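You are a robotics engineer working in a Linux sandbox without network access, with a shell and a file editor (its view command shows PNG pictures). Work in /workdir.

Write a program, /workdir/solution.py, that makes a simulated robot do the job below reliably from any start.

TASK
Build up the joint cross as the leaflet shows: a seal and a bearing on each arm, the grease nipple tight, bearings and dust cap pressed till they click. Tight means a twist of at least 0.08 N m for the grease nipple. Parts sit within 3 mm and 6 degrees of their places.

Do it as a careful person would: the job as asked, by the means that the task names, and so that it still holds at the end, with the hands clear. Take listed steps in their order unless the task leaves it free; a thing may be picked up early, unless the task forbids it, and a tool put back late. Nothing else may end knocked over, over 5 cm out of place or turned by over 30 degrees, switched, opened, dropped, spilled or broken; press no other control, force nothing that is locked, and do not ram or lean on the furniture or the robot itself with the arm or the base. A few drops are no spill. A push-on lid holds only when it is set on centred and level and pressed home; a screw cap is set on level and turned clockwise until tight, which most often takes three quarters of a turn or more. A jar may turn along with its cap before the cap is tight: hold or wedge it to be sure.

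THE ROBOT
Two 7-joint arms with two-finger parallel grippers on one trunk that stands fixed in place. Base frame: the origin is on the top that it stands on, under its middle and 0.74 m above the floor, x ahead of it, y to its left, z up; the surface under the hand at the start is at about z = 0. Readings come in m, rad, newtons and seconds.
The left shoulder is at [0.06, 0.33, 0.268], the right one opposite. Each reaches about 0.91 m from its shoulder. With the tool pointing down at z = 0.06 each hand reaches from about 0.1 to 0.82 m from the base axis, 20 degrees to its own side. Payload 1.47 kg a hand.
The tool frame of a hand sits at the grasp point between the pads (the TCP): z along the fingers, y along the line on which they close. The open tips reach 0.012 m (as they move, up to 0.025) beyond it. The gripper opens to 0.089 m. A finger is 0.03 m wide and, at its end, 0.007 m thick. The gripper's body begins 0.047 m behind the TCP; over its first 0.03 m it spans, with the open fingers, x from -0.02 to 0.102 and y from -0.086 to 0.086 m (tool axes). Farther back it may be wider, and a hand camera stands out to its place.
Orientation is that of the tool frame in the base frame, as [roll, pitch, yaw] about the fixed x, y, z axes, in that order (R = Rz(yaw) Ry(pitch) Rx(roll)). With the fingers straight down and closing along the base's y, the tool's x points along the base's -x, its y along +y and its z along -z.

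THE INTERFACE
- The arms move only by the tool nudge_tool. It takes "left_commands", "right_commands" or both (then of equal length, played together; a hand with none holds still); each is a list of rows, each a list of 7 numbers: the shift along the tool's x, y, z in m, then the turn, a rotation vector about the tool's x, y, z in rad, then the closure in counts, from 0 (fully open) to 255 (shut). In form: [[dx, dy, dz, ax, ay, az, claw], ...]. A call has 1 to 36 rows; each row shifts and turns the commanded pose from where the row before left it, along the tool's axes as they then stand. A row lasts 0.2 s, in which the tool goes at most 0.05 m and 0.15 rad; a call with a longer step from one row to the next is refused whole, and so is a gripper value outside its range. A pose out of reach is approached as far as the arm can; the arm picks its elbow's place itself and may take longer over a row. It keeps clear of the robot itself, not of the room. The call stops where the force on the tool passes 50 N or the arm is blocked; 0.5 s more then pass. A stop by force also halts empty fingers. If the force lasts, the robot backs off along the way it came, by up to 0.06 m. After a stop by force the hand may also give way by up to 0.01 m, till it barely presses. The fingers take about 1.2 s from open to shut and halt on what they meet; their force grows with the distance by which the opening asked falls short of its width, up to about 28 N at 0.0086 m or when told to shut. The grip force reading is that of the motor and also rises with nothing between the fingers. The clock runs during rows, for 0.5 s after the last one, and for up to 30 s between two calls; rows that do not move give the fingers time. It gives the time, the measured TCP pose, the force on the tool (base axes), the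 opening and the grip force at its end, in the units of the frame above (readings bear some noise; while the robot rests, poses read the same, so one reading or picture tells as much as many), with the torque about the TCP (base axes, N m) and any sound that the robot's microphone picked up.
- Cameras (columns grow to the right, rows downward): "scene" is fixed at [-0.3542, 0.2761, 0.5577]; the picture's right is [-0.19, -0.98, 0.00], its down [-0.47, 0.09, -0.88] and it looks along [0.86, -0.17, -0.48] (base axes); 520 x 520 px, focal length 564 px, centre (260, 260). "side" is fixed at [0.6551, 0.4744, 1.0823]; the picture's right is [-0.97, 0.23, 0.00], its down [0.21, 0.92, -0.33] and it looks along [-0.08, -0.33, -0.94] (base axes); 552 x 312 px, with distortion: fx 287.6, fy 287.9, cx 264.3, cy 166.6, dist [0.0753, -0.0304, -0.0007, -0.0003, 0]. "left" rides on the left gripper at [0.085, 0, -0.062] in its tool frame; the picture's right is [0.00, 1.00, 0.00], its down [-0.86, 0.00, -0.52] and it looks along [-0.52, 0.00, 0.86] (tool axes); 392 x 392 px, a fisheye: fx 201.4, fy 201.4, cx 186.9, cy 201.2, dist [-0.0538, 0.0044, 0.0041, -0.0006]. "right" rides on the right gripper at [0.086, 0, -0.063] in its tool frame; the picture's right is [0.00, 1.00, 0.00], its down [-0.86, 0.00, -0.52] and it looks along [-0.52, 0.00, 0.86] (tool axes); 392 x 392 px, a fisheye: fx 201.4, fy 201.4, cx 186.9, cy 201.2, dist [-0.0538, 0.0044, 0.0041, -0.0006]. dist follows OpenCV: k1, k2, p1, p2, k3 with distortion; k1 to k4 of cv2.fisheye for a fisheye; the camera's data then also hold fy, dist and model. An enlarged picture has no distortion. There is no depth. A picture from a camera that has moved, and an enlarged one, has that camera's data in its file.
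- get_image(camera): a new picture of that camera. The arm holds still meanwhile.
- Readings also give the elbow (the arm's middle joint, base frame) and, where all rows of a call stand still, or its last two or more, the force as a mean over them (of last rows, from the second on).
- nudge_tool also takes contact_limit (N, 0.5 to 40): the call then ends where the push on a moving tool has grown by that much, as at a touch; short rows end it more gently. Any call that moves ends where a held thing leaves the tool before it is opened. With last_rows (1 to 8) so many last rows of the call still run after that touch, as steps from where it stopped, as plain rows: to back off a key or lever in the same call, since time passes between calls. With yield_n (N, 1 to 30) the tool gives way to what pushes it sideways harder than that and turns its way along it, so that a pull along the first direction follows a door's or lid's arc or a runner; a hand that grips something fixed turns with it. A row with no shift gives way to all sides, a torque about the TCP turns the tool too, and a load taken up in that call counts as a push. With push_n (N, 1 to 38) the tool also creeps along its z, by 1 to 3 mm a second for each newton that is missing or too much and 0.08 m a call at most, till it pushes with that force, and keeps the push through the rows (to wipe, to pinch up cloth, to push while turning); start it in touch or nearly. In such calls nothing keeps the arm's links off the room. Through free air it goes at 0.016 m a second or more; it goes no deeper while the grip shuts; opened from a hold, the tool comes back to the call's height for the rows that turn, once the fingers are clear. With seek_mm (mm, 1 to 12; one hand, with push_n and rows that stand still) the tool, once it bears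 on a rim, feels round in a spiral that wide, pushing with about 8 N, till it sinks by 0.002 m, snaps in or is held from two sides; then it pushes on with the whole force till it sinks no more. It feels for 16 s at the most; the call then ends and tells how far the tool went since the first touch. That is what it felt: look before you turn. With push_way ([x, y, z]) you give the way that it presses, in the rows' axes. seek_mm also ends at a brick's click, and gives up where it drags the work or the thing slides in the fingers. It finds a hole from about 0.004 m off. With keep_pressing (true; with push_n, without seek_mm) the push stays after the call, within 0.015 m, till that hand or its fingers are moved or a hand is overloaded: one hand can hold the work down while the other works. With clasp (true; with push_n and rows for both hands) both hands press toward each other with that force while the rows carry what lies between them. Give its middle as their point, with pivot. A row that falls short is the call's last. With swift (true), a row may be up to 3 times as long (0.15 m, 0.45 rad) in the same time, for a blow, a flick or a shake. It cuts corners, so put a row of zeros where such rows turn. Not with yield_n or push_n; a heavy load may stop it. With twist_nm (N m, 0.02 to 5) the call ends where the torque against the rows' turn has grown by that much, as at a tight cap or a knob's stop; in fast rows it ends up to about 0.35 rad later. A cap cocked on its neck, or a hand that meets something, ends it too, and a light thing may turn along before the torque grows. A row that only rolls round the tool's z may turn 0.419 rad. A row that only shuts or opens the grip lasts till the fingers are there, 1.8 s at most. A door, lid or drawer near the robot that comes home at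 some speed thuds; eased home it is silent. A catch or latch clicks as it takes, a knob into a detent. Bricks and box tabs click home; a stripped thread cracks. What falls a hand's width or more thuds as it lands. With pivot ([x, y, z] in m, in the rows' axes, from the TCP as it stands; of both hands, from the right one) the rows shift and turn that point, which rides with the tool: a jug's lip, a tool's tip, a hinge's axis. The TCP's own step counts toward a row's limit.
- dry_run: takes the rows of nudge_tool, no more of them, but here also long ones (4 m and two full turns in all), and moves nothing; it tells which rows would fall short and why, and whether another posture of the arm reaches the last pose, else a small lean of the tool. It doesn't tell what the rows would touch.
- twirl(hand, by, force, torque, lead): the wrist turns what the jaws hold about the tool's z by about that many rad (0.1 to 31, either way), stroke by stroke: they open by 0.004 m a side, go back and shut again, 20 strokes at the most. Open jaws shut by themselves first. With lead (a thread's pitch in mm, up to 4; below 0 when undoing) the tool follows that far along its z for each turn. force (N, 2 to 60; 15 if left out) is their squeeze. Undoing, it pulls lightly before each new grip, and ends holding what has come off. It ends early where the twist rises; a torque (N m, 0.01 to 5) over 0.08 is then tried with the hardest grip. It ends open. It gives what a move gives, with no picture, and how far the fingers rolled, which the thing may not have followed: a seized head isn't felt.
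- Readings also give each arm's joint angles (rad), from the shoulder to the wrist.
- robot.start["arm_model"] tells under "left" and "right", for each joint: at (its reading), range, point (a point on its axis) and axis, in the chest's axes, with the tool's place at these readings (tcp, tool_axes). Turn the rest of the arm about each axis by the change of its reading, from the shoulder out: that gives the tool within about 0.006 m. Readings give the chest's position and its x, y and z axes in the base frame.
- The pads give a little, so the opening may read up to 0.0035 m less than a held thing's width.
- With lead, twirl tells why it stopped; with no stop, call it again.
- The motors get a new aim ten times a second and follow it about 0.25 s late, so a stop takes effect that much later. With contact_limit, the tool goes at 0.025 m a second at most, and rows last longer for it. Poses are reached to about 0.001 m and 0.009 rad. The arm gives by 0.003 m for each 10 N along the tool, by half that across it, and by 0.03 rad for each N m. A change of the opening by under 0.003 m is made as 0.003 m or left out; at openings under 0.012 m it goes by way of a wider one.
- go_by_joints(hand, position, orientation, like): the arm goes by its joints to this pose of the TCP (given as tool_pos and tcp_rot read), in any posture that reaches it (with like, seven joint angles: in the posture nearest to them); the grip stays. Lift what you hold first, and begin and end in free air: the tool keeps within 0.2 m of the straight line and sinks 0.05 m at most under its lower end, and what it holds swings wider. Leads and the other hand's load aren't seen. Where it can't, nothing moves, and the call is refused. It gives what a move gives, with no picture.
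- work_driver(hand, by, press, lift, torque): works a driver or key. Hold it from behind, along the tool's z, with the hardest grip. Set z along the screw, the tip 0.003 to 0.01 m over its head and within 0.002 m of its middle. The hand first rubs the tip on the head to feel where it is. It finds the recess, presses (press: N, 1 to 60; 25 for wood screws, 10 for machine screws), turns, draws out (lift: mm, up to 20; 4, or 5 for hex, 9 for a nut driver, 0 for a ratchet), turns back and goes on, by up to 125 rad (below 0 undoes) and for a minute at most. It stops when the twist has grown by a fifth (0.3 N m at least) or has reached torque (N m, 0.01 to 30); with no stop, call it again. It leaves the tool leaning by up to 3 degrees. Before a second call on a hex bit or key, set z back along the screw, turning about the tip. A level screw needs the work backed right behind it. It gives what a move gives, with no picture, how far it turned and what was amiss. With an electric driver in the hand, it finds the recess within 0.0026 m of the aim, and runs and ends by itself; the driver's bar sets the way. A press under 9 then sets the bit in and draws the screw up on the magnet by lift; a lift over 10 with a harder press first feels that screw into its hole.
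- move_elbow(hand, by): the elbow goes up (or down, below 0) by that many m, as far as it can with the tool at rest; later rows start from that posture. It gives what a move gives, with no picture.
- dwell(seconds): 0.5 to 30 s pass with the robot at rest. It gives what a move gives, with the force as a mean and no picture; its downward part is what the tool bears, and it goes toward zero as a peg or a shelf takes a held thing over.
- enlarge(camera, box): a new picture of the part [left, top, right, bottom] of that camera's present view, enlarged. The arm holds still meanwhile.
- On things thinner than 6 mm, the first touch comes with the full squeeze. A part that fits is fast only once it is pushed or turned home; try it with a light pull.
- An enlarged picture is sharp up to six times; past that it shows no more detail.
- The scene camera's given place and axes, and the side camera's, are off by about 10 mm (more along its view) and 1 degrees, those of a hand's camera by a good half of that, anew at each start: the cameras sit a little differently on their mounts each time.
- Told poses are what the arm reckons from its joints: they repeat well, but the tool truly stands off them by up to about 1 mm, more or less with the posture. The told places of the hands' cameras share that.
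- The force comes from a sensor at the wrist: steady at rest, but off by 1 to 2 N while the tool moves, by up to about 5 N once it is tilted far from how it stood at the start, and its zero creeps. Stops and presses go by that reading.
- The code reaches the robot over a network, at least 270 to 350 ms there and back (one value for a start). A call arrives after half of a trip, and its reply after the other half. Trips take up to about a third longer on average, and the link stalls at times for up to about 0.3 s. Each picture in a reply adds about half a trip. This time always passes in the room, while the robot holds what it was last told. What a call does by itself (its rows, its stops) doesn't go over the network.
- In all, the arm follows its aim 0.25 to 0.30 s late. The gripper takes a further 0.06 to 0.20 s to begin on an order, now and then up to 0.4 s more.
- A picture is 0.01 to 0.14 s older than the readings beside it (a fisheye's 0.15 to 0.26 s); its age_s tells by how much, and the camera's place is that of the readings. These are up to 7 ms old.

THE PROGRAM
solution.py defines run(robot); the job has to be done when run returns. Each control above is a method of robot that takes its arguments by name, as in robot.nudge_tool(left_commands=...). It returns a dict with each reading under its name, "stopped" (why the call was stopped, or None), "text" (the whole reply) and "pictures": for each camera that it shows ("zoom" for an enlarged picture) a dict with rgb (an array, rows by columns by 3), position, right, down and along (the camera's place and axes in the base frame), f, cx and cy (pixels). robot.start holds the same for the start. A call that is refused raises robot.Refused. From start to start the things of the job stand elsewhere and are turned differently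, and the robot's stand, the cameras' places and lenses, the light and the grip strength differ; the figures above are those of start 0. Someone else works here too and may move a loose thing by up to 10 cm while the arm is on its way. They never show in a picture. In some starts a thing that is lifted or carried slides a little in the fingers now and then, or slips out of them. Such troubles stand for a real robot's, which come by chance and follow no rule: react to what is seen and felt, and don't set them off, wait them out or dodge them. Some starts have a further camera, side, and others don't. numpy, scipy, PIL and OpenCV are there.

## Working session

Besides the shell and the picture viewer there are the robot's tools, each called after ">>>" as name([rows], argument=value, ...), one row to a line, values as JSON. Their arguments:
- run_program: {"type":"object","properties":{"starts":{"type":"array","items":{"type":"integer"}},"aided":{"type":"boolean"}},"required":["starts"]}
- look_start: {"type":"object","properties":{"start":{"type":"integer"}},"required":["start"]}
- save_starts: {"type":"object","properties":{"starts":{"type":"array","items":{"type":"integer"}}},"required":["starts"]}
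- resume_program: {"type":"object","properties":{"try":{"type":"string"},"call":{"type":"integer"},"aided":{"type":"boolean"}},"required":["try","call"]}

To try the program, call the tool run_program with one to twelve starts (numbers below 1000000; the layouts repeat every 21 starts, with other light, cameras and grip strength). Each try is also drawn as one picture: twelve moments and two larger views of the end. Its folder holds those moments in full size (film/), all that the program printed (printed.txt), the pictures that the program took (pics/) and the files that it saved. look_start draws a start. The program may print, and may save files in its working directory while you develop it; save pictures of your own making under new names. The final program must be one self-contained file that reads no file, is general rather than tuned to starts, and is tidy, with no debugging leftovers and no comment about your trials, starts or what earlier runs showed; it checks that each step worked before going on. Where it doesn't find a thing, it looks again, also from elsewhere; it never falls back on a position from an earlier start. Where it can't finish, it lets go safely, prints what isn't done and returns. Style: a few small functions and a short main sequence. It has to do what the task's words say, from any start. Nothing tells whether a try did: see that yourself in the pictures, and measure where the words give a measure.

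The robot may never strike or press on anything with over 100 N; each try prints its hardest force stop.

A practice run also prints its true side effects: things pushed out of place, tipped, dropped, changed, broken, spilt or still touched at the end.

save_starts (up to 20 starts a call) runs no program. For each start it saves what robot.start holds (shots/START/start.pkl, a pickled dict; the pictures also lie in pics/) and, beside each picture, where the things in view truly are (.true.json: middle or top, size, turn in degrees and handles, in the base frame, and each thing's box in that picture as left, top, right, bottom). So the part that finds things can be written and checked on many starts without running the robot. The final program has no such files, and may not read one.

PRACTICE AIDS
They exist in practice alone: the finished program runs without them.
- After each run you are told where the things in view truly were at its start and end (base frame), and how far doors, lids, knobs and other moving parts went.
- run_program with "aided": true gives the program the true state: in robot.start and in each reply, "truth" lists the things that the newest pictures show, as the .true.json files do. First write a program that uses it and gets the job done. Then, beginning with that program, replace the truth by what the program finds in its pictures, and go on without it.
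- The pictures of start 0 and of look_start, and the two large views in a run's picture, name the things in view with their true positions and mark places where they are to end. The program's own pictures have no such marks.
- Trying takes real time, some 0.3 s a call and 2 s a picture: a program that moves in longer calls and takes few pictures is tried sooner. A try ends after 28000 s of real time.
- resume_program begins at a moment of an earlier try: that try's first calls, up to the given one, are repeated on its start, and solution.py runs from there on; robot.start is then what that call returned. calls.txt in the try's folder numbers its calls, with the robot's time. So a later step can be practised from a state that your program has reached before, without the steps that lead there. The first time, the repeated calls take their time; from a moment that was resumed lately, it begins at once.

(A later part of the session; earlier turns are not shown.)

```bash
cd /workdir; cat src/e_parts.py src/f_job.py
```

```text
# ---------------------------------------------------------------- the things of the job

def rod(radius, low, high, **how):
    return Turned([(0, low), (radius, low), (radius, high), (0, high)], **how)


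def block(length, width, low, high, **how):
    return rod(.5 ** .5, low, high, facets=4, scale=(length, width, 1), **how)


def loop(radius, z, n=16):
    return np.array([radius * heading(2 * np.pi * k / n) + z * Z for k in range(n)])


def border(x, y, z, gap):
    return chain((x, y, z), (-x, y, z), (-x, -y, z), (x, -y, z), (x, y, z), gap=gap)[1:]


def holds(down, closing, width, *ways_in):
    """Tool poses on a part, with the camera either way round.

    A way in gives the lean from `down`, and how far down and aside the pads' lower corner then is.
    """
    square, poses = frame(0, down, np.cross(closing, down)), []
    for lean, depth, aside in ways_in:
        T = square @ pose([aside, 0, depth], lean * Y) @ pose([-.015 if lean < 0 else .015, 0, -tip_reach(width)])
        poses += spins(T, 180)
    return poses


def bulk(kind):
    return (norm(kind.balls[:, :3], axis=1) + kind.balls[:, 3]).max()


def either_way(*ways_in):
    return [(sign * lean, depth, sign * aside) for lean, depth, aside in ways_in for sign in ((1, -1) if lean else (1,))]


# A hold: tool poses on the part, the degrees between like ones round its axis, the openings on the way
# in, as asked, on the part and to let go, and whether the part can be fitted from it or only moved.
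Hold = namedtuple('Hold', 'tools step opening squeeze width release fitting')
# How a part goes on: its seats on the cross, how far short of one it is let go, how far it has gone on
# by then, and the tool poses, opening and force with which empty fingers drive it home.
Joint = namedtuple('Joint', 'seats short depth tools opening force')
# A kind of thing: colour marks, ways to rest on the bench, edges, and its bulk as solids and as balls.
Kind = namedtuple('Kind', 'name marks rests model solids balls holds joint', defaults=((), None))

AXIS_Z, TOP_Z = .078, .1123
TRUNNIONS = [frame(AXIS_Z * Z, -heading(np.pi / 4 + k * np.pi / 2), Z) for k in range(4)]
BOARD = pose([0, -.098, 0], 1.04 * X) @ pose(.15 * Y)
SLOTS = {name: [frame([x, y, z], -Y, Z) for x in (-.05, .05)] for name, y, z in (('seal', -.04, .037), ('bearing', .035, .0378))}
BEARING_PROFILE = [(0, -.0133), (.0298, -.0133), (.0298, -.003), (.0298, .0133), (.0251, .0133), (0, .0133)]
PEG = frame([.024, 0, .0335], -Z, X)

BENCH_MARKS = np.vstack([marks(BENCH, weight, border(.7 + out, .42 + out, 0, .1))
                         for out, weight in ((-.1, .3), (-.04, .3), (-.012, .4), (.015, -.4), (.045, -.3), (.1, -.3))])
WALLS = [solid(pose([0, .94, .5]), 1.5, .5, 1.5), solid(pose([-1.21, 0, .5]), .5, 1.5, 1.5)]

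LEAFLET = Kind(
    'leaflet', np.vstack([marks(colour, weight, carry(BOARD, points)) for colour, weight, points in (
        (PALE, .5, border(.198, .138, 0, .04)), (PALE, -.3, border(.228, .168, 0, .04)), (BENCH, -.5, border(.15, .09, 0, .05)),
        (DARK, .3, np.vstack([loop(.015, 0, 6) + [.127, -.087, 0], loop(.008, 0, 3) + [-.022, -.065, 0]])),
        (GREEN, .3, np.vstack([grid([-.05, -.025, 0], -.116, 0), grid([-.17, -.15, -.13], .022, 0)])))]),
    [np.eye(4), pose(.08 * Z, -1.69 * X) @ pose(-.1325 * Z)], [],
    [solid(BOARD, .215, .155, .008), solid(np.eye(4), .215, .1, .006)],
    moved(BOARD, np.c_[grid(np.linspace(-.19, .19, 9), np.linspace(-.13, .13, 7), 0), np.full(63, .032)]))
CROSS = Kind(
    'cross', np.vstack([marks(GREEN, 1, border(.066, .066, .0095, .015)), marks(GREEN, -.7, border(.088, .088, .005, .02)),
                        marks(DARK, .3, loop(.018, .1, 8)), marks(PALE, .15, [carry(T, -.062 * Z[None]) for T in TRUNNIONS])]),
    [np.eye(4)],
    [Turned([(0, -.0754), (.0186, -.0754), (.0207, -.0733), (.0207, -.046), (.0263, -.046), (.0263, -.005), (0, -.005)], at=T)
     for T in TRUNNIONS]
    + [block(.15, .15, 0, .0095), rod(.0052, .105, TOP_Z, facets=20), rod(.025, .01, .05, edges=False),
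       Turned([(.041 * np.sin(a), AXIS_Z - .0335 * np.cos(a)) for a in np.linspace(0, np.pi, 12)], edges=False)],
    [solid(np.eye(4), .075, .075, .0105), solid(pose(.02 * Z), .032, .03), solid(pose(AXIS_Z * Z), .0343), solid(pose(AXIS_Z * Z), .034, .022)]
    + [solid(T, radius, half) for T in TRUNNIONS[:2] for radius, half in ((.0207, .0754), (.0263, .046))],
    np.array([[0, 0, AXIS_Z, .042]] + [[*carry(T, -.06 * Z[None])[0], .034] for T in TRUNNIONS]))
CRADLE = Kind(
    'cradle', np.vstack([marks(RED, .5, [carry(T, loop(.0255, 0, 12)) for T in SLOTS['seal']]),
                         marks(RED, -.3, [carry(T, loop(.0255, 0, 6)) for T in SLOTS['bearing']]),
                         marks(PALE, .8, border(.089, .059, .008, .02)), marks(PALE, -.6, border(.105, .075, .002, .02))]),
    [np.eye(4)], [block(.19, .13, 0, .008)],
    [solid(np.eye(4), .095, .065, .008)] + [solid(pose([*T[:2, 3], 0]), .026, .018, .015) for T in SLOTS['seal'] + SLOTS['bearing']],
    np.zeros((0, 4)))
HOLDER = Kind(
    'holder', np.vstack([marks(BLUE, 1, border(.038, .014, .026, .012)), marks(BLUE, -.3, border(.06, .035, .013, .02)),
                         marks(BENCH, .15, border(.06, .035, .013, .02)), marks(YELLOW, .3, carry(PEG, loop(.003, -.004, 4)))]),
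    [np.eye(4)], [block(.09, .04, 0, .026)], [solid(np.eye(4), .045, .02, .026)], np.zeros((0, 4)))
SEAL = Kind(
    'seal', np.vstack([marks(RED, 1.1, loop(.0255, 0)), marks(RED, -.4, loop(.036, 0)), marks(RED, -.3, loop(.012, 0, 6))]),
    [frame(.029 * Z, X, Z), frame(.005 * Z, Z, X)], [Turned([(.0224, -.005), (.0283, -.005), (.0283, .005), (.0224, .005)])],
    [solid(np.eye(4), .0285, .005)], np.c_[loop(.024, 0), np.full(16, .007)],
    [Hold(holds(-X, Z, .01, (0, -.0221, -.015)), 15, .03, 0, .01, .0177, True),
     Hold(holds(Z, Y, .053, (.78, .0036, 0)) + holds(-Z, Y, .053, (.78, .0036, 0)), 15, .072, .052, .052, .068, False)],
    Joint([T @ pose(-.051 * Z) for T in TRUNNIONS], .013, .0164, holds(-X, Y, .0447, (0, .0054, -.035)), .0447, 8))
BEARING = Kind(
    'bearing', np.vstack([marks(BENCH, -1, np.vstack([loop(.026, .01), loop(.026, -.01)])), marks(PALE, .5, loop(.027, 0)),
                          marks(BENCH, .5, np.vstack([loop(.04, .02), loop(.04, -.02)])), marks(RED, -.5, loop(.026, 0, 8))]),
    [frame(.0298 * Z, X, Z), frame(.0133 * Z, Z, X)],
    [Turned(BEARING_PROFILE)],
    [solid(np.eye(4), .03, .0135)], np.c_[np.vstack([loop(.018, 0, 10), [0, 0, 0]]), np.full(11, .016)],
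    [Hold(holds(-X, Y, .06, *either_way((0, .007, -.015), (.4, .012, -.008), (.8, .012, 0), (1.15, .014, .003))), 15, .076, 0, .06, .072, True),
     Hold(holds(-X, Z, .027, (0, -.005, -.015)), 15, .047, 0, .0267, .045, False)],
    Joint([T @ pose(-.0714 * Z) for T in TRUNNIONS], 0, .0173, holds(-X, Y, 0, (0, .006, -.0433)), 0, 34))
NIPPLE = Kind(
    'grease nipple', np.vstack([marks(YELLOW, .7, grid(0, 0, np.linspace(-.008, .01, 5))), marks(BENCH, -.5, grid(0, 0, np.linspace(-.011, .011, 6))),
                                marks(YELLOW, -.5, grid(0, [-.016, .016], [-.012, 0, .012])), marks(BENCH, .4, grid(0, [-.015, .015], [-.012, 0, .012]))]),
    [frame(.0085 * Z, X, Z)],
    [rod(.0098, -.0051, .0051, facets=6), Turned([(0, .002), (.00475, .002), (.00475, .0123), (.0037, .0133), (0, .0133)], 24),
     Turned([(0, -.0156), (.0018, -.0156), (.0033, -.0138), (.0031, -.012), (.0021, -.0102), (.0024, -.0085), (.004, -.006), (0, -.004)],
            24, smooth=True)],
    [solid(np.eye(4), .0098, .0051), solid(pose(-.001 * Z), .0048, .0145)], np.array([[0, 0, z, .011] for z in (-.006, .004)]),
    [Hold(holds(-X, Y, .0197, (.1, .0068, -.0258))[1:], 60, .03, 0, .0197, .03, True),
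     Hold(holds(-X, Y, .0197, *either_way((0, .0065, -.015), (.35, .0068, -.009), (.7, .0068, -.002))), 60, .03, 0, .0197, .03, False),
     Hold([pose(turn=rock * Y) @ T for rock in (0, .09, -.09) for T in holds(
         -X, Z, .0293, (0, .005, -.005), (0, .005, -.025), *either_way((0, .005, -.015), (.25, .006, -.006), (.6, .006, -.002)))],
         60, .04, 0, .0293, .04, False)],
    Joint([frame(.1175 * Z, -Z, X)], .004, .0042, holds(Z, Y, .018, (0, -.001, -.015))[:1], .03, 0))
CAP = Kind(
    'dust cap', np.vstack([marks(YELLOW, 1, loop(.003, 0, 6)), marks(YELLOW, -.7, loop(.016, 0, 8))]),
    [frame(.0075 * Z, -Z, X), frame(.007 * Z, X, Z)], [Turned([(0, -.0075), (.0055, -.0075), (.007, -.0055), (.007, .0075), (0, .0075)], 24)],
    [solid(np.eye(4), .007, .0075)], np.array([[0, 0, 0, .011]]),
    [Hold(holds(Z, Y, .0136, (0, .0045, -.015), (.4, .0055, -.007), (.75, .0055, -.001), (1.05, .0055, .001)), 15, .03, 0, .0136, .026, True),
     Hold(holds(-X, Y, .0136, (.78, .0055, 0)), 15, .03, 0, .0136, .026, True)],
    Joint([frame(.1312 * Z, -Z, X)], 0, .0094, holds(Z, Y, 0, (0, -.0075, -.015))[:1], 0, 22))


# ---------------------------------------------------------------- the room, and finding things in it

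class Thing:
    """A thing where it was last seen (None while held or lost). It may ride on a stand or be in a seat."""

    def __init__(self, kind, place=None, stand=None):
        self.kind, self.pose, self.stand = kind, place, stand
        self.seat, self.done, self.failures = None, False, 0


class Job:
    """The robot with what is known of the bench and the things on it. One arm works at a time."""

    def __init__(self, robot):
        self.robot, self.arms = robot, [Arm(robot, side) for side in MIRROR]
        self.arm = self.bench = self.cross = None
        self.things, self.random = [], np.random.default_rng(0)

    def of_kind(self, kind):
        return [thing for thing in self.things if thing.kind is kind]

    def other(self, arm):
        return self.arms[arm is self.arms[0]]

    def clutter(self, *but):
        return [item for thing in self.things if thing.pose is not None and thing not in but
                for item in placed(thing.pose, thing.kind.solids)]

    def solids(self, arm, *but, parked=False):
        """All that an arm has to keep off."""
        other = self.other(arm)
        return (MAST + placed(self.bench, WALLS) + self.clutter(*but)
                + [solid(pose(ball[:3]), ball[3] + .015) for ball in other.balls(other.parking if parked else None) if ball[3] > .015])

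    def places(self, step, margin=.02):
        return carry(self.bench, grid(np.arange(margin - .7, .7 - margin, step), np.arange(margin - .42, .42 - margin, step), 0))

    def view(self, picture, arm=None):
        view = View(picture, arm)
        view.hide(np.vstack([each.balls() for each in self.arms] + [chain((0, 0, .04, .055), (-.015, 0, .1, .03), (-.3, 0, .95, .03), gap=.03)]))
        return view

    def look(self, camera):
        arm = next((arm for arm in self.arms if arm.side == camera), None)
        return self.view(self.robot.get_image(camera=camera)['pictures'][camera], arm)

    def spot(self, kind, views, places, step, but=None, rests=None):
        """Where the colours of a kind of thing show best, with the known things covered: pose and likeness."""
        others = [thing for thing in self.things if thing.pose is not None and thing is not but]
        cover = [moved(thing.pose, thing.kind.balls) for thing in others if but is None or thing.stand is not but]
        views = [view.without(np.vstack(cover + [np.zeros((0, 4))])) for view in views]
        places = places[distance([item for thing in others if thing.kind is kind for item in placed(thing.pose, kind.solids)], places) > .02]
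        return max((search(views, kind.marks, places, step, 23, rest) for rest in rests or kind.rests), key=lambda item: item[1])

    def track(self, thing, views):
        """Follows a thing, with all that rides on it, as far as it may have been moved. Tells whether it shows."""
        old = thing.pose
        new, score = self.spot(thing.kind, views, disc(old[:3, 3], .125, .012 if len(thing.kind.marks) > 60 else .007), .01, thing,
                               [shifted(old, old[:3, 3] * [-1, -1, 0])])
        about = shifted(pose(turn=np.pi * Z) @ shifted(new, -new[:3, 3]), new[:3, 3])
        if gap_between(about, old) < gap_between(new, old) and not thing.kind is HOLDER:
            new = about
        if score > .45:
            for each in self.things:
                if each is thing or each.stand is thing:
                    each.pose = new @ inv(old) @ each.pose
        return score > .45

    # ------------------------------------------------------------ getting about

    def travel(self, arm, q):
        """Takes an arm to a posture through free air. Tells whether a way was found."""
        nodes = route(arm.side, arm.q, q, arm.hand(), self.solids(arm))
        try:
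            for node in [] if nodes is None else nodes[1:]:
                arm.swing(node)
        except self.robot.Refused:
            return False
        return nodes is not None

    def go(self, arm, paths, width=None, but=(), costs=0):
        """Takes an arm to the start of the easiest of these paths, and gives that path's index."""
        index, q, cost = ways(arm.side, paths, hand_balls(arm.width if width is None else width), self.solids(arm, *but))
        cost = cost + (costs + np.zeros(len(paths)))[index] + .08 * norm(q - arm.q, axis=1)
        for _ in range(min(len(cost), 5)):
            best = np.argmin(cost)
            if self.travel(arm, q[best]):
                return index[best]
            cost = cost + 2 * np.exp(-norm(q - q[best], axis=1))
        raise Trouble(f'the {arm.side} arm finds no way')

    def watch(self, arm, place, far, leans=(0, .3, -.3, .6, -.6, .9, -.9), shun=()):
        """Points a hand camera at a place from that far off, if it can from other sides than those to shun."""
        paths, costs = [], []
        for lean, yaw in product(leans, np.arange(0, 6.2, .52)):
            T = frame((0, 0, 0), -Z, heading(yaw)) @ pose(turn=lean * Y)
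            camera = T @ arm.mount
            paths.append([shifted(T, place - far * camera[:3, 2] - camera[:3, 3])])
            costs.append(abs(lean - leans[0]) + sum(np.exp(2 * (heading(yaw) @ old[:3, 0] - 1)) for old in shun))
        self.go(arm, paths, costs=np.array(costs))
        arm.rest()

    def choose_parking(self, arm):
        """A posture well clear of the room, the work and the other arm."""
        q = self.random.uniform([-2.9, -1.2, -.3, .7, -.3, .5, 0], [2.9, .3, .3, 2.7, .3, 1.9, 0], (800, 7)) + arm.q * [0, 0, 0, 0, 0, 0, 1]
        gap = np.minimum(clearance(arm.side, q, arm.hand(), self.solids(arm)).min(1), .04)
        busy = [solid(pose(thing.pose[:3, 3] * [1, 1, 0]), .1, .55) for thing in self.things if thing.kind is not LEAFLET and thing.pose is not None]
        busy.append(solid(pose(carry(MIRROR[self.other(arm).side], SHOULDER[None])[0]), .25))
        middles = arm_balls(arm.side, q, arm.hand()[-6:])[0]
        room = distance(busy, middles, .4).mean(1) + .1 * np.minimum(middles[:, -6:, 2].min(1), .35)
        return q[np.argsort(.012 * norm(q - arm.q, axis=1) - room - 10 * gap)]

    def engage(self, arm):
        """Sets an arm to work, with the other one out of its way."""
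        if arm is not self.arm:
            other = self.other(arm)
            if not any(self.travel(other, q) for q in [other.parking, *self.choose_parking(other)[:30:6]]):
                raise Trouble(f'the {other.side} arm cannot make way')
            other.parking, self.arm = other.q, arm
        if arm.cross is None:
            self.calibrate(arm)
        self.cross.pose = arm.cross

    # ------------------------------------------------------------ measuring

    def cross_model(self):
        """The edges of the cross with its bearings, and the bulk of the other things."""
        firm = [part for part in self.of_kind(BEARING) if part.done]
        return (CROSS.model + [Turned(BEARING_PROFILE, at=BEARING.joint.seats[part.seat]) for part in firm], self.clutter(self.cross, *firm))

    def calibrate(self, arm):
        """Measures the cross and the hand camera's true place together, from several sides."""
        views, (model, blockers) = [], self.cross_model()
        for turn in range(10):
            far, lean = ((.3, 0), (.18, .1), (.26, .6), (.18, -.1), (.22, .35))[turn % 5]
            middle = self.cross.pose[:3, 3] + .06 * Z
            self.watch(arm, middle, far + .02, (lean, lean + .25, lean - .25), [view.tool for view in views])
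            views.append(arm.close_up(middle, .125))
            if turn == 0:
                self.track(self.cross, [self.look(arm.side)])
            if turn >= 4:
                cross, change, found = fit(model, self.cross.pose, views, [.01, .01, .001, 0, 0, .05], blockers,
                                           mount_slack=[.006, .006, .01, .015, .015, .015],
                                           spans=(.008, .006, .004, .003, .002, .0012, .0007, .0005, .0005))
                if found > .5:
                    arm.cross, arm.mount = cross, arm.mount @ change
                    return
        raise Trouble('the cross cannot be measured')

    def survey(self):
        """Finds the bench with its walls, the leaflet, the cross and the cradles in the first pictures."""
        arms = {arm.side: arm for arm in self.arms}
        views = [self.view(picture, arms.get(camera)) for camera, picture in self.robot.start['pictures'].items()]
        span = np.arange(-.6, .61, .1)
        self.bench = search(views, BENCH_MARKS, grid(span, span, 0), .1, 35)[0]
        leaflet = self.spot(LEAFLET, views, self.places(.05, .1), .05)[0]
        # The wall is on the long side where the leaflet stands, and no camera is behind it.
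        across = carry(inv(self.bench), np.array([leaflet[:3, 3]] + [view.camera()[:3, 3] for view in views]))[:, 1]
        if across[0] - (across[1:] - across[1:].clip(-.5, .5)).sum() < 0:
            self.bench = self.bench @ pose(turn=np.pi * Z)
        self.cross = Thing(CROSS)
        self.things += [Thing(LEAFLET, leaflet), self.cross]
        self.cross.pose = self.spot(CROSS, views, self.places(.03, .08), .03)[0]
        for _ in range(2):
            place, score = self.spot(CRADLE, views, self.places(.03, .08), .03)
            self.things.append(Thing(CRADLE, place if score > .55 else None))
        for arm in self.arms:
            arm.parking = self.choose_parking(arm)[0]

    def seek(self, thing, near):
        """Looks for a thing all over the bench: with the cameras as they stand, then from one place after another."""
        arm, step = self.arm, .03 if thing.kind is CRADLE else .008
        spots = self.places(.26, .16)
        for spot in [near, *spots[np.argsort(norm(spots - near, axis=1))]]:
            try:
                self.watch(arm, spot, .42, shun=[arm.pose])
            except Trouble:
                continue
            place, score = self.spot(thing.kind, [self.look(arm.side)], self.places(step), step, thing)
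            if score > .6:
                thing.pose = place
                return
        raise Trouble(f'the {thing.kind.name} is nowhere to be seen')

    def sight(self, arm, part):
        """Measures a loose part from where the hand is. It counts as lost if it doesn't show."""
        self.track(part.stand or part, [self.look(arm.side)])
        guesses = [part.pose] if part.stand or part.kind is SEAL else [part.pose, part.pose @ pose(turn=np.pi * X)]
        view = arm.close_up(part.pose[:3, 3], bulk(part.kind) + .016)
        place, found = best_fit(part.kind.model, guesses, [view], [.003, .003, .0007, .015, .015, .06], self.clutter(part))
        part.pose, part.stand = (place, part.stand) if found > .42 else (None, None)
```

```bash
cd /workdir; cat src/g_steps.py; cat dev/wrap.py
```

```text
# ---------------------------------------------------------------- choosing how to handle a part

def pick_path(T):
    return [T @ pose(-.08 * Z), T @ pose(-.04 * Z), T, shifted(T, .07 * Z)]


def place_path(T, run_up):
    return [shifted(T, .06 * Z - run_up), shifted(T, -run_up), T, T @ pose(-.06 * Z)]


def tilt(T):
    return np.arccos(np.clip(-T[2, 2], -1, 1))


def free_seats(job, kind):
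    """The seats that a part of this kind can go to: index, pose at which it is let go, and run-up."""
    taken, joint = [part.seat for part in job.of_kind(kind)], kind.joint
    seats = [(k, job.cross.pose @ seat @ pose(-joint.short * Z)) for k, seat in enumerate(joint.seats) if k not in taken]
    return [(k, T, (joint.depth + .013) * T[:3, 2]) for k, T in seats]


def free_rests(job, part, arm):
    """Handy places to set a part down: the stand, the pose and the run-up."""
    others = [thing.pose[:3, 3] for thing in job.of_kind(part.kind) if thing.pose is not None]
    if part.kind.name in SLOTS:
        slots = [(cradle, cradle.pose @ slot) for cradle in job.of_kind(CRADLE) for slot in SLOTS[part.kind.name]]
        return [(cradle, T, -.03 * Z) for cradle, T in slots if all(norm(T[:3, 3] - other) > .05 for other in others)]
    places = job.places(.04, .1)
    far = norm(places - carry(MIRROR[arm.side], SHOULDER[None] * [1, 1, 0]), axis=1)
    room = distance(job.solids(arm, part, parked=True), places + .02 * Z, .14) - .3 * np.abs(far - .48)
    return [(None, pose(place, yaw * Z) @ part.kind.rests[0], -.03 * Z)
            for place in places[np.argsort(-room)[:12:4]] for yaw in np.arange(0, 6.2, .8)]


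def deliveries(goals, held, step):
    """Tool paths that bring a part, held in this way, to one of the goals: paths, goals and costs."""
    found = [(place_path(T @ inv(held), goal[2]), goal) for goal in goals for T in spins(goal[1], step) if tilt(T @ inv(held)) < 1.6]
    return [path for path, _ in found], [goal for _, goal in found], np.array([.7 * tilt(path[2]) for path, _ in found])


def plan(job, part):
    """The best arm, hold and tool pose on the part for taking it on; None if there is none."""
    best, least = None, np.inf
    choices = [(1.5 * (job.arm not in (arm, None)) + 2.5 * (not hold.fitting), arm, hold) for arm in job.arms for hold in part.kind.holds]
    for extra, arm, hold in sorted(choices, key=lambda choice: choice[0]):
        if extra > least:
            break
        solids = job.solids(arm, part, parked=True)
        goals = free_seats(job, part.kind) if hold.fitting else free_rests(job, part, arm)
        picks = []
        for tool in hold.tools:
            tools = [T @ tool for T in spins(np.eye(4), hold.step) if tilt(part.pose @ T @ tool) < 1.25]
            if tools:
                index, _, cost = ways(arm.side, [pick_path(part.pose @ T) for T in tools], hand_balls(hold.opening), solids)
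                cost = cost + [.7 * tilt(part.pose @ tools[k]) for k in index] + part.failures * job.random.uniform(0, .5, len(cost))
                picks += [(extra + cost.min(), tools[index[cost.argmin()]])] if len(cost) else []
        for cost, tool in sorted(picks, key=lambda pick: pick[0]):
            paths, _, costs = deliveries(goals, inv(tool), 30 if hold.fitting else hold.step)
            if paths and cost + costs.min() + .5 < least:
                index, _, more = ways(arm.side, paths, hand_balls(hold.release), solids)
                if len(index) and cost + (more + costs[index]).min() < least:
                    best, least = (arm, hold, tool), cost + (more + costs[index]).min()
    return best


# ---------------------------------------------------------------- handling a part

def take(arm, part, hold, tool):
    """Grips a part that has just been measured, and lifts it."""
    above, _, there, lifted = pick_path(part.pose @ tool)
    arm.settle(above)
    if not arm.slide(there, step=.005, rest=2, contact_limit=10):
        raise Trouble(f'the fingers met something on their way to the {part.kind.name}')
    arm.grip(hold.squeeze)
    arm.part, arm.hold, arm.held = part, hold, inv(tool)
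    if not arm.holding():
        arm.part = None
        arm.grip(hold.opening)
        raise Trouble(f'the fingers missed the {part.kind.name}')
    part.pose = part.stand = None
    arm.slide(lifted, step=.008)


def fetch(job, part):
    """Takes up a part so that it can be fitted. One that lies awkwardly is first moved to a handier place."""
    for _ in range(6):
        if part.pose is None:
            job.seek(part, job.cross.pose[:3, 3])
        choice, expected = plan(job, part), part.pose
        if choice is None:
            arm = min(job.arms, key=lambda arm: norm(carry(MIRROR[arm.side], SHOULDER[None]) - expected[:3, 3]))
            job.engage(arm)
            job.watch(arm, expected[:3, 3], .28)
            job.sight(arm, part)
            if part.pose is not None and gap_between(expected, part.pose) < .001:
                raise Trouble(f'no hand can get at the {part.kind.name}')
            continue
        arm, hold, tool = choice
        job.engage(arm)
        arm.grip(hold.opening)
        job.go(arm, [pick_path(expected @ tool)], but=[part])
        arm.rest()
        job.sight(arm, part)
        if part.pose is None or gap_between(expected, part.pose) > .04:
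            continue
        if len(ways(arm.side, [pick_path(part.pose @ tool)], hand_balls(hold.opening), job.solids(arm, part))[0]):
            take(arm, part, hold, tool)
            if hold.fitting:
                return arm
            set_down(job, arm)
    raise Trouble(f'the {part.kind.name} could not be taken up')


def bring(job, arm, goals, step):
    """Carries the held part to the run-up of the easiest goal, and gives that goal."""
    paths, goals, costs = deliveries(goals, arm.held, step)
    if not paths or not arm.holding():
        raise Trouble(f'the {arm.part.kind.name} cannot be carried on')
    best = job.go(arm, paths, arm.hold.release, costs=costs)
    if not arm.slide(paths[best][1], step=.005, rest=3, contact_limit=12):
        raise Trouble(f'the {arm.part.kind.name} did not get to its place')
    return goals[best]


def measure_held(job, arm, goal):
    """Measures how the part lies in the fingers, and gives the picture, which shows the way to the goal too."""
    kind, place = arm.part.kind, arm.pose @ arm.held
    view = arm.close_up(.7 * place[:3, 3] + .3 * goal[:3, 3], bulk(kind) + .025)
    guesses = spins(place, 30)[:2 if kind is NIPPLE else 1]
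    place, found = best_fit(kind.model, guesses, [view], [.002, .0003, .002, .01, .06, .01], job.clutter(), arm.pose)
    if found < .4 or not arm.holding():
        raise Trouble(f'the {kind.name} is not in the fingers as it should be')
    arm.held = inv(arm.pose) @ place
    return view


def lined_up(arm, goal):
    """The tool pose that puts the held part on the goal, turned no more than that takes."""
    return frame(goal[:3, 3], goal[:3, 2], (arm.pose @ arm.held)[:3, 0]) @ inv(arm.held)


def let_go(arm):
    arm.part.pose, arm.part = arm.pose @ arm.held, None
    arm.grip(arm.hold.release)
    arm.slide(arm.aim @ pose(-.06 * Z), step=.008, rest=3)


def set_down(job, arm):
    """Stands the held part in an empty slot or lays it on a free place of the bench."""
    part = arm.part
    stand, goal, run_up = bring(job, arm, free_rests(job, part, arm), arm.hold.step)
    if stand:
        slot = inv(stand.pose) @ goal
        job.track(stand, [job.look(arm.side)])
        goal = stand.pose @ slot
    measure_held(job, arm, goal)
    there = lined_up(arm, goal)
    arm.settle(shifted(there, -run_up / 2))
    arm.slide(shifted(there, -.001 * Z), step=.001, contact_limit=5)
    let_go(arm)
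    part.pose, part.stand = goal, stand


def put_on(job, arm):
    """Puts the held part on a free seat of the cross and lets go. Tells whether it clicked."""
    part, joint = arm.part, arm.part.kind.joint
    seat, goal, run_up = bring(job, arm, free_seats(job, part.kind), 15)
    way = unit(run_up)
    for miss in (0, .0005, .001, .0015, .0015):
        view, (model, blockers) = measure_held(job, arm, goal), job.cross_model()
        cross, _, found = fit(model, job.cross.pose, [view], [.0007, .0007, .0005, 0, 0, 0],
                              blockers + placed(arm.pose @ arm.held, part.kind.solids), spans=(.0015, .001, .0007, .0005))
        aside = miss * unit(np.cross(way, job.random.normal(size=3))) + (found > .4) * (cross - job.cross.pose)[:3, 3]
        there = shifted(lined_up(arm, goal), aside)
        arm.settle(shifted(there, -(joint.depth + .003) * way))
        arm.slide(shifted(there, .002 * (part.kind is not SEAL) * way), step=.001, contact_limit=6)
        if (there - arm.pose)[:3, 3] @ way < .5 * joint.depth and arm.holding():
            break
        arm.slide(shifted(there, -run_up), step=.005, rest=3)
    else:
        raise Trouble(f'the {part.kind.name} does not go on')
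    clicked = 'snap' in arm.heard
    if not joint.short and not clicked:
        clicked = press(arm, shifted(there, .009 * way), joint.force - 6)
    let_go(arm)
    part.seat = seat
    return clicked


def press(arm, goal, force):
    """Pushes towards a pose up to a force and eases off again. Tells whether something clicked."""
    way = unit((goal - arm.aim)[:3, 3])
    arm.slide(goal, step=.001, contact_limit=force)
    clicked = 'snap' in arm.heard
    arm.aim = arm.pose
    arm.slide(shifted(arm.pose, -.001 * way))
    return clicked


def reach_seat(job, part):
    """Brings empty fingers in front of a part that is on the cross. Gives the arm and the tool's last pose."""
    joint = part.kind.joint
    seat = job.cross.pose @ joint.seats[part.seat]
    run_up = (joint.short + .012) * seat[:3, 2]
    paths = [place_path(T @ tool, run_up) for tool in joint.tools for T in spins(seat, 15) if tilt(T @ tool) < 1.3]
    for arm in (job.arm, job.other(job.arm)):
        if len(ways(arm.side, paths, hand_balls(joint.opening), job.solids(arm, part, parked=True))[0]):
            job.engage(arm)
            arm.grip(joint.opening)
            path = paths[job.go(arm, paths, but=[part], costs=np.array([tilt(path[2]) for path in paths]))]
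            return arm, [job.cross.pose @ inv(seat @ inv(joint.seats[part.seat])) @ T for T in path]
    raise Trouble(f'no hand can get at the {part.kind.name} on the cross')


def push_home(job, part):
    """Pushes a part on to its stop with empty fingers. Tells whether it clicked."""
    arm, (_, before, there, _) = reach_seat(job, part)
    way = unit((there - before)[:3, 3])
    if not arm.slide(before, step=.005, contact_limit=10):
        raise Trouble(f'the fingers met something in front of the {part.kind.name}')
    arm.settle(before)
    clicked = press(arm, shifted(there, (.002 + part.kind.joint.force / 3000) * way), part.kind.joint.force)
    arm.slide(shifted(there, -.008 * way), step=.004)
    arm.slide(arm.aim @ pose(-.06 * Z), step=.01, rest=3)
    return clicked


def screw_tight(job, part):
    """Turns the nipple in till the wrist feels the twist asked for. Tells whether it did."""
    arm, (_, before, there, _) = reach_seat(job, part)
    arm.rest()
    short = short_of_seat(job, part)
    arm.settle(before)
    if not arm.slide(there, step=.002, rest=2, contact_limit=8):
        raise Trouble('the fingers met something round the grease nipple')
    tight = False
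    for _ in range(4):
        if not tight:
            arm.read(job.robot.twirl(hand=arm.side, by=16, force=20, torque=.12, lead=1))
            tight = 'twist' in (arm.stopped or '')
    arm.aim = arm.pose
    arm.grip(part.kind.joint.opening)
    arm.slide(arm.aim @ pose(-.06 * Z), step=.01, rest=3)
    return tight


def short_of_seat(job, part):
    """Measures how far a part on the cross still is from home. It counts as lost if it doesn't show there."""
    kind, seat = part.kind, job.cross.pose @ part.kind.joint.seats[part.seat]
    view = job.arm.close_up(seat[:3, 3], bulk(kind) + .02)
    guesses = [T @ pose(-short * Z) for short in {0, kind.joint.short} for T in spins(seat, 20)[:3 if kind is NIPPLE else 1]]
    place, found = best_fit(kind.model, guesses, [view], [.0007, .0007, .004, .02, .02, .1], job.clutter(part), seat)
    if found < .35:
        part.pose = part.seat = None
        raise Trouble(f'the {kind.name} is no longer on the cross')
    part.pose = place
    return (seat - place)[:3, 3] @ seat[:3, 2]


def mount(job, part):
    """Fits one part, or goes on with it, and checks that it is home."""
    fast = put_on(job, fetch(job, part)) if part.seat is None else False
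    if part.kind is NIPPLE:
        fast = screw_tight(job, part)
    elif not fast:
        fast = push_home(job, part) or part.kind is SEAL
    if abs(short_of_seat(job, part)) > .002 or not fast:
        raise Trouble(f'the {part.kind.name} is not home')
    part.done = True


def recover(job):
    """Gets the working hand empty and into free air after a step that failed."""
    arm = job.arm
    arm.rest()
    arm.aim = arm.pose
    if arm.part and not arm.holding():
        arm.part = None
    back = [T for T in (arm.pose @ pose(-.05 * Z), shifted(arm.pose, .05 * Z))
            if len(ways(arm.side, [[T]], hand_balls(arm.width), job.solids(arm))[0])]
    if back:
        arm.slide(back[0], step=.005, contact_limit=15)
    if arm.part:
        set_down(job, arm)


# ---------------------------------------------------------------- the job

def take_stock(job):
    """Finds the parts: the rings in their cradles, the cap on its holder and the nipple."""
    middle = job.cross.pose[:3, 3]
    job.engage(min(job.arms, key=lambda arm: abs(norm(carry(MIRROR[arm.side], SHOULDER[None]) - middle) - .5)))
    for cradle in job.of_kind(CRADLE):
        if cradle.pose is None:
            job.seek(cradle, middle)
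        job.things += [Thing(kind, cradle.pose @ slot, cradle) for kind in (SEAL, BEARING) for slot in SLOTS[kind.name]]
    holder = Thing(HOLDER)
    job.seek(holder, middle)
    job.things += [holder, Thing(CAP, holder.pose @ PEG, holder), Thing(NIPPLE)]


def mount_all(job, kind):
    """Fits all parts of a kind, the nearest first. A part that gives trouble is tried again after the others."""
    def order(part):
        return part.failures, 0 if part.pose is None else norm((part.pose - job.cross.pose)[:2, 3])

    while True:
        left = [part for part in job.of_kind(kind) if not part.done]
        if not left:
            return
        part = min(left, key=order)
        try:
            mount(job, part)
        except Trouble as trouble:
            print(trouble)
            part.failures += 1
            recover(job)
            if part.failures > 4:
                raise


def run(robot):
    job = Job(robot)
    try:
        job.survey()
        take_stock(job)
        for kind in (SEAL, BEARING, NIPPLE, CAP):
            mount_all(job, kind)
    except (Trouble, robot.Refused) as trouble:
        print('Stopped:', trouble)
    if job.arm:
        job.travel(job.arm, job.arm.parking)
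    for kind in (SEAL, BEARING, NIPPLE, CAP):
        missing = len(kind.joint.seats) - sum(part.done for part in job.of_kind(kind))
        if missing:
            print(f'Not done: {missing} x {kind.name}')


# ---- development logging
import pickle, time, sys
np.set_printoptions(precision=4, suppress=True, linewidth=200)
_out = open('log.txt', 'w')
_print = print
def print(*a, **k): _print(*a, **k, file=_out, flush=True)
_LOG, _T, _TRUTH = [], [0], [[]]
def _pack(v): return dict(data=v.data, tool=v.tool if v.arm else None, mount=v.arm.mount if v.arm else None, fingers=v.fingers, depth=v.depth.astype('f2') if v.depth.min() < 9 else None)
def _name(model): return next((k.name for k in (SEAL, BEARING, NIPPLE, CAP) if k.model is model), 'cross')
def _err(name, T):
    c = [t for t in _TRUTH[0] if name in t['name'] and 'cradle' not in t['name'] and 'holder' not in t['name']]
    if not c: return ''
    t = min(c, key=lambda t: norm(t['centre'] - T[:3, 3])); return 'truth-fit %s' % (1000 * (t['centre'] - T[:3, 3])).round(1)
_fit, _best, _depth = fit, best_fit, [0]
def _note(model, T, views, slack, blockers, axes, R, found, k):
    print('   #%d %s %s found %.2f at %s moved %s turn %s %s' % (len(_LOG), sys._getframe(2).f_code.co_name, _name(model), found, R[:3, 3], (1000 * (R - T)[:3, 3] @ axes[:3, :3]).round(1), (turn_of(R @ inv(T)) @ axes[:3, :3]).round(3), _err(_name(model), R)))
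    _LOG.append(dict(name=_name(model), T=T, views=[_pack(v) for v in views], slack=slack, blockers=blockers, axes=axes, R=R, found=found, k=k))
def fit(model, T, views, slack, blockers=(), axes=np.eye(4), **k):
    r = _fit(model, T, views, slack, blockers, axes, **k)
    if not _depth[0]:
        _note(model, T, views, slack, blockers, axes, r[0], r[2], k)
        if 'mount_slack' in k: print('   mount', (views[0].arm.mount @ r[1])[:3, 3], turn_of(views[0].arm.mount @ r[1]))
    return r
def best_fit(model, guesses, views, slack, blockers, axes=np.eye(4)):
    _depth[0] = 1; r = _best(model, guesses, views, slack, blockers, axes); _depth[0] = 0
    _note(model, guesses[0], views, slack, blockers, axes, r[0], r[1], {}); return r
_spot = Job.spot
def _sp(job, kind, views, places, *a, **k):
    r = _spot(job, kind, views, places, *a, **k); print('   spot', kind.name, '%.2f' % r[1], r[0][:3, 3].round(3), 'x', r[0][:3, 0].round(2), 'z', r[0][:3, 2].round(2)); return r
Job.spot = _sp
class _Spy:
    def __init__(s, r): s.r, s.start, s.Refused, s.n = r, r.start, r.Refused, 0
    def __getattr__(s, name):
        def call(**k):
            s.n += 1
            try: r = getattr(s.r, name)(**k)
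            except s.r.Refused as e: print('   REFUSED', s.n, name, str(e)[:150], np.round(k.get('like', 0), 2)); raise
            _T[0] = r.get('t', _T[0]); _TRUTH[0] = r.get('truth', _TRUTH[0])
            extra = {a: b for a, b in r.items() if a not in ('stopped', 'text', 't', 'truth', 'pictures') and not a.startswith(('left_', 'right_', 'chest', 'stopped in', 'stops so', 'left joints', 'right joints'))}
            side = k.get('hand') or ('left' if 'left_commands' in k else 'right')
            if 'camera' not in k and (r.get('stopped') or extra or 'contact_limit' in k and k['contact_limit'] != 12 and 'V' in _OPT):
                print('   call', s.n, name, (r.get('stopped') or '').replace('stopped in ','').replace('the force on the tool ','')[:45], str(extra or '')[:150], 'p', np.array(r[side + '_tool_pos']), 'F', r[side + '_wrist_force'], 'w', r[side + '_grip_width'])
            if name == 'go_by_joints':
                d = np.abs(np.array(r[side + '_joint angles']) - k['like']).max()
                if d > .25: print('   posture off', s.n, np.round(k['like'], 2), r[side + '_joint angles'])
            _N[0] = s.n
            return r
        return call
_N, _OPT = [0], 'V'
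def _trace(name, fmt):
    f = globals()[name]
    def g(*a):
        print('[%d t%.0f] %s %s' % (_N[0], _T[0], name, fmt(*a))); return f(*a)
    globals()[name] = g
_trace('take', lambda arm, part, hold, tool: '%s %s hold %d tilt %d' % (arm.side, part.kind.name, [h is hold for h in part.kind.holds].index(True), np.degrees(tilt(part.pose @ tool))))
_trace('put_on', lambda job, arm: 'w %.4f' % arm.width); _trace('set_down', lambda job, arm: 'w %.4f' % arm.width)
_trace('push_home', lambda job, part: ''); _trace('screw_tight', lambda job, part: ''); _trace('mount', lambda job, part: '==== ' + part.kind.name); _trace('recover', lambda job: '!!!!')
_run = run
def run(robot):
    t = time.process_time()
    try: _run(_Spy(robot))
    except Exception:
        import traceback; print(traceback.format_exc())
    finally:
        pickle.dump(_LOG, open('log.pkl', 'wb')); print('END calls', _N[0], 't', _T[0], 'cpu', round(time.process_time() - t))
```

```bash
cd /workdir; ls runs | tail -5; ls runs/016_start6; cat dev/lib.py | head -80; cat dev/dry.py
```

```text
012_start0
013_start0
014_start0
015_start6
016_start6
calls.txt
film
film.png
log.pkl
pics
printed.txt
solution.py
import glob,pickle,json,sys,time

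for _f in sorted(glob.glob('/workdir/src/[a-x]_*.py')): exec(compile(open(_f).read(),_f,'exec'))
np.set_printoptions(precision=4,suppress=True,linewidth=170)
def load(s): return pickle.load(open(f'/workdir/shots/{s}/start.pkl','rb'))
def things(s):
    d={}
    for f in sorted(glob.glob(f'/workdir/shots/{s}/pics/*.true.json')):
        for t in json.load(open(f))['things']: d[(t['name'],tuple(t['centre']))]=t
    return list(d.values())
def sheet(ims,n,size=None,out='/workdir/dev/t.png'):
    if size: ims=[cv2.resize(i,None,fx=size/max(i.shape[:2]),fy=size/max(i.shape[:2]),interpolation=cv2.INTER_AREA) for i in ims]
    h=max(i.shape[0] for i in ims); w=max(i.shape[1] for i in ims)
    ims=[np.pad(i,((0,h-i.shape[0]),(0,w-i.shape[1]),(0,0))) for i in ims]
    while len(ims)%n: ims.append(ims[0]*0)
    cv2.imwrite(out,np.vstack([np.hstack(ims[i:i+n]) for i in range(0,len(ims),n)]))
class Dummy:
    def __init__(s,T,w,mount): s.pose,s.width,s.mount=T,w,mount
def overlay(view,items,scale=1.,blockers=()):
    im=cv2.resize(view.data['rgb'][:,:,::-1],None,fx=scale,fy=scale,interpolation=cv2.INTER_CUBIC)
    for model,T in items:
        P,_=outline(model,T,view,view.camera(),blockers)
        for u in (view.project(carry(T,P))[0]+.5)*scale-.5: cv2.circle(im,tuple(int(round(a*16)) for a in u),12,(255,0,255),-1,cv2.LINE_AA,4)
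    return im
M0=pose([0.0942,-0.0051,-0.0759],[-0.4326,-0.4093,1.5238])
PAL=np.array([(200,170,120),(255,0,0),(0,200,0),(0,0,255),(0,255,255),(255,255,255),(70,0,70),(0,120,200)],'f4')
def classim(v):
    c=v.colours(); k=c.argmax(-1); m=c.max(-1)[...,None]
    im=(PAL[k]*m+(1-m)*110)
    im[v.depth<9]*=.5
    return im.astype('u1')
class R0:
    def __init__(s,n): s.start=load(n)
def unlog(e):
    V=[]
    for p in e['views']:
        v=View(p['data']); v.fingers=p['fingers']
        if p['tool'] is not None: v.arm=Dummy(p['tool'],0,p['mount']); v.tool=p['tool']
        if p['depth'] is not None: v.depth=p['depth'].astype('f4')
        V.append(v)
    return V
def model_of(e): return {k.name:k for k in (SEAL,BEARING,NIPPLE,CAP,CROSS,CRADLE,HOLDER)}[e['name']].model
def log(r): return pickle.load(open(glob.glob(f'/workdir/runs/{r}*/log.pkl')[0],'rb'))
exec(open('/workdir/dev/lib.py').read())
import traceback
class Fake:
    class Refused(Exception): pass
    def __init__(s,n):
        s.start=load(n); s.q={h:np.array(s.start[h+'_joint angles']) for h in MIRROR}; s.w={h:OPEN for h in MIRROR}; s.calls=0; s.low=9; s.job=None; s.notes=[]
    def reply(s,**k):
        r={'stopped':None,'text':'','heard':'snap',**k}; s.calls+=1
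        for h,q in s.q.items():
            T=tool_poses(h,q)[0]; r.update({h+'_tool_pos':T[:3,3],h+'_tcp_rot':Rotation.from_matrix(T[:3,:3]).as_euler('xyz'),h+'_joint angles':q,h+'_grip_width':s.w[h],h+'_wrist_force':[0,0,0],h+'_wrist_torque':[0,0,0],h+'_grip_force':0})
        return r
    def check(s,h,qs):
        arm=[a for a in s.job.arms if a.side==h][0]; g=clearance(h,np.array(qs),arm.hand(),s.job.solids(arm))[:,0].min(); s.low=min(s.low,g) if s.calls>3 else 9
    def nudge_tool(s,**k):
        for h in MIRROR:
            rows=k.get(h+'_commands',[])
            if not rows: continue
            assert len(rows)<=36
            T=tool_poses(h,s.q[h])[0]
            for row in rows:
                assert norm(row[:3])<=.05 and norm(row[3:6])<=.15, row
                T=T@pose(row[:3],row[3:6])
            q,ok=reach(h,T[None],[s.q[h]]); s.q[h]=q[0]; s.w[h]=max(OPEN*(1-row[6]/255),s.hw); s.check(h,q)
            if not ok[0]: s.notes.append('OUT')
        return s.reply()
    hw=0
    def go_by_joints(s,hand,position,orientation,like): s.check(hand,np.linspace(s.q[hand],like,8)); s.q[hand]=np.array(like); return s.reply()
    def dwell(s,**k): return s.reply()
    def twirl(s,hand,**k):
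        q=np.tile(s.q[hand],(24,1)); q[:,6]=np.linspace(-3,3,24); arm=s.job.arm
        s.notes.append('twirl%d'%(1000*clearance(hand,q,hand_balls(.03),s.job.solids(arm,*s.job.of_kind(NIPPLE)))[:,1].min())); return s.reply(stopped='twist')
    def enlarge(s,camera,**k): return {'pictures':{'zoom':s.start['pictures'][camera]}}
    def get_image(s,camera): return {'pictures':{camera:s.start['pictures'][camera]}}
def true_pose(s,kind,near=None):
    th=things(s); nm={'seal':'red seal','bearing':'needle bearing','grease nipple':'grease nipple','dust cap':'yellow dust cap','holder':'yellow dust cap','cradle':'needle bearing'}[kind.name]
    c=[t for t in th if t['name']==nm]
    t=c[0] if near is None else min(c,key=lambda t:norm(t['centre']-near)); a=np.radians(t['yaw'])
    if kind is HOLDER: return pose(np.multiply(t['centre'],[1,1,0]),(a-np.pi/2)*Z)@pose(-.024*X)
    if kind is CAP: return frame([*t['centre'][:2],.0335],-Z,X)
    return frame([*t['centre'][:2],{'seal':.037,'bearing':.0378,'grease nipple':.0085}[kind.name]],heading(a-np.pi/2),Z)
fit=lambda model,T,*a,**k:(T,np.eye(4),1)
best_fit=lambda model,g,*a,**k:(g[0],1)
Job.track=lambda *a:True
def _seek(job,thing,near): job.watch(job.arm,near,.42,shun=[job.arm.pose]); thing.pose=true_pose(S,thing.kind)
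Job.seek=_seek
def _sight(job,arm,part):
    arm.close_up(part.pose[:3,3],.04)
    if not getattr(part,'taken',0): part.pose=true_pose(S,part.kind,part.pose[:3,3])
Job.sight=_sight
_take,_let=take,let_go
def take(arm,part,hold,tool):
    F.notes.append('%s%s%d/%d'%(arm.side[0].upper(),part.kind.name[0],[h is hold for h in part.kind.holds].index(True),np.degrees(tilt(part.pose@tool)))); part.taken=1
    g=arm.grip
    def gg(w): F.hw=hold.width; g(w)
    arm.grip=gg
    try: _take(arm,part,hold,tool)
    finally: del arm.grip
def let_go(arm): F.hw=0; F.notes[-1]+='>%d'%np.degrees(tilt(arm.pose)); _let(arm)
def short_of_seat(job,part): part.pose=job.cross.pose@part.kind.joint.seats[part.seat]; job.arm.close_up(part.pose[:3,3],.04); return 0
_init=Job.__init__
def _i(s,r): _init(s,r); r.job=s
Job.__init__=_i
if __name__=='__main__':
  for S in map(int,sys.argv[1:]):
    F=Fake(S); t=time.time()
    try: run(F)
    except Exception: traceback.print_exc()
    print(S,'t%d calls %d low %.3f'%(time.time()-t,F.calls,F.low),' '.join(F.notes),flush=True)
```

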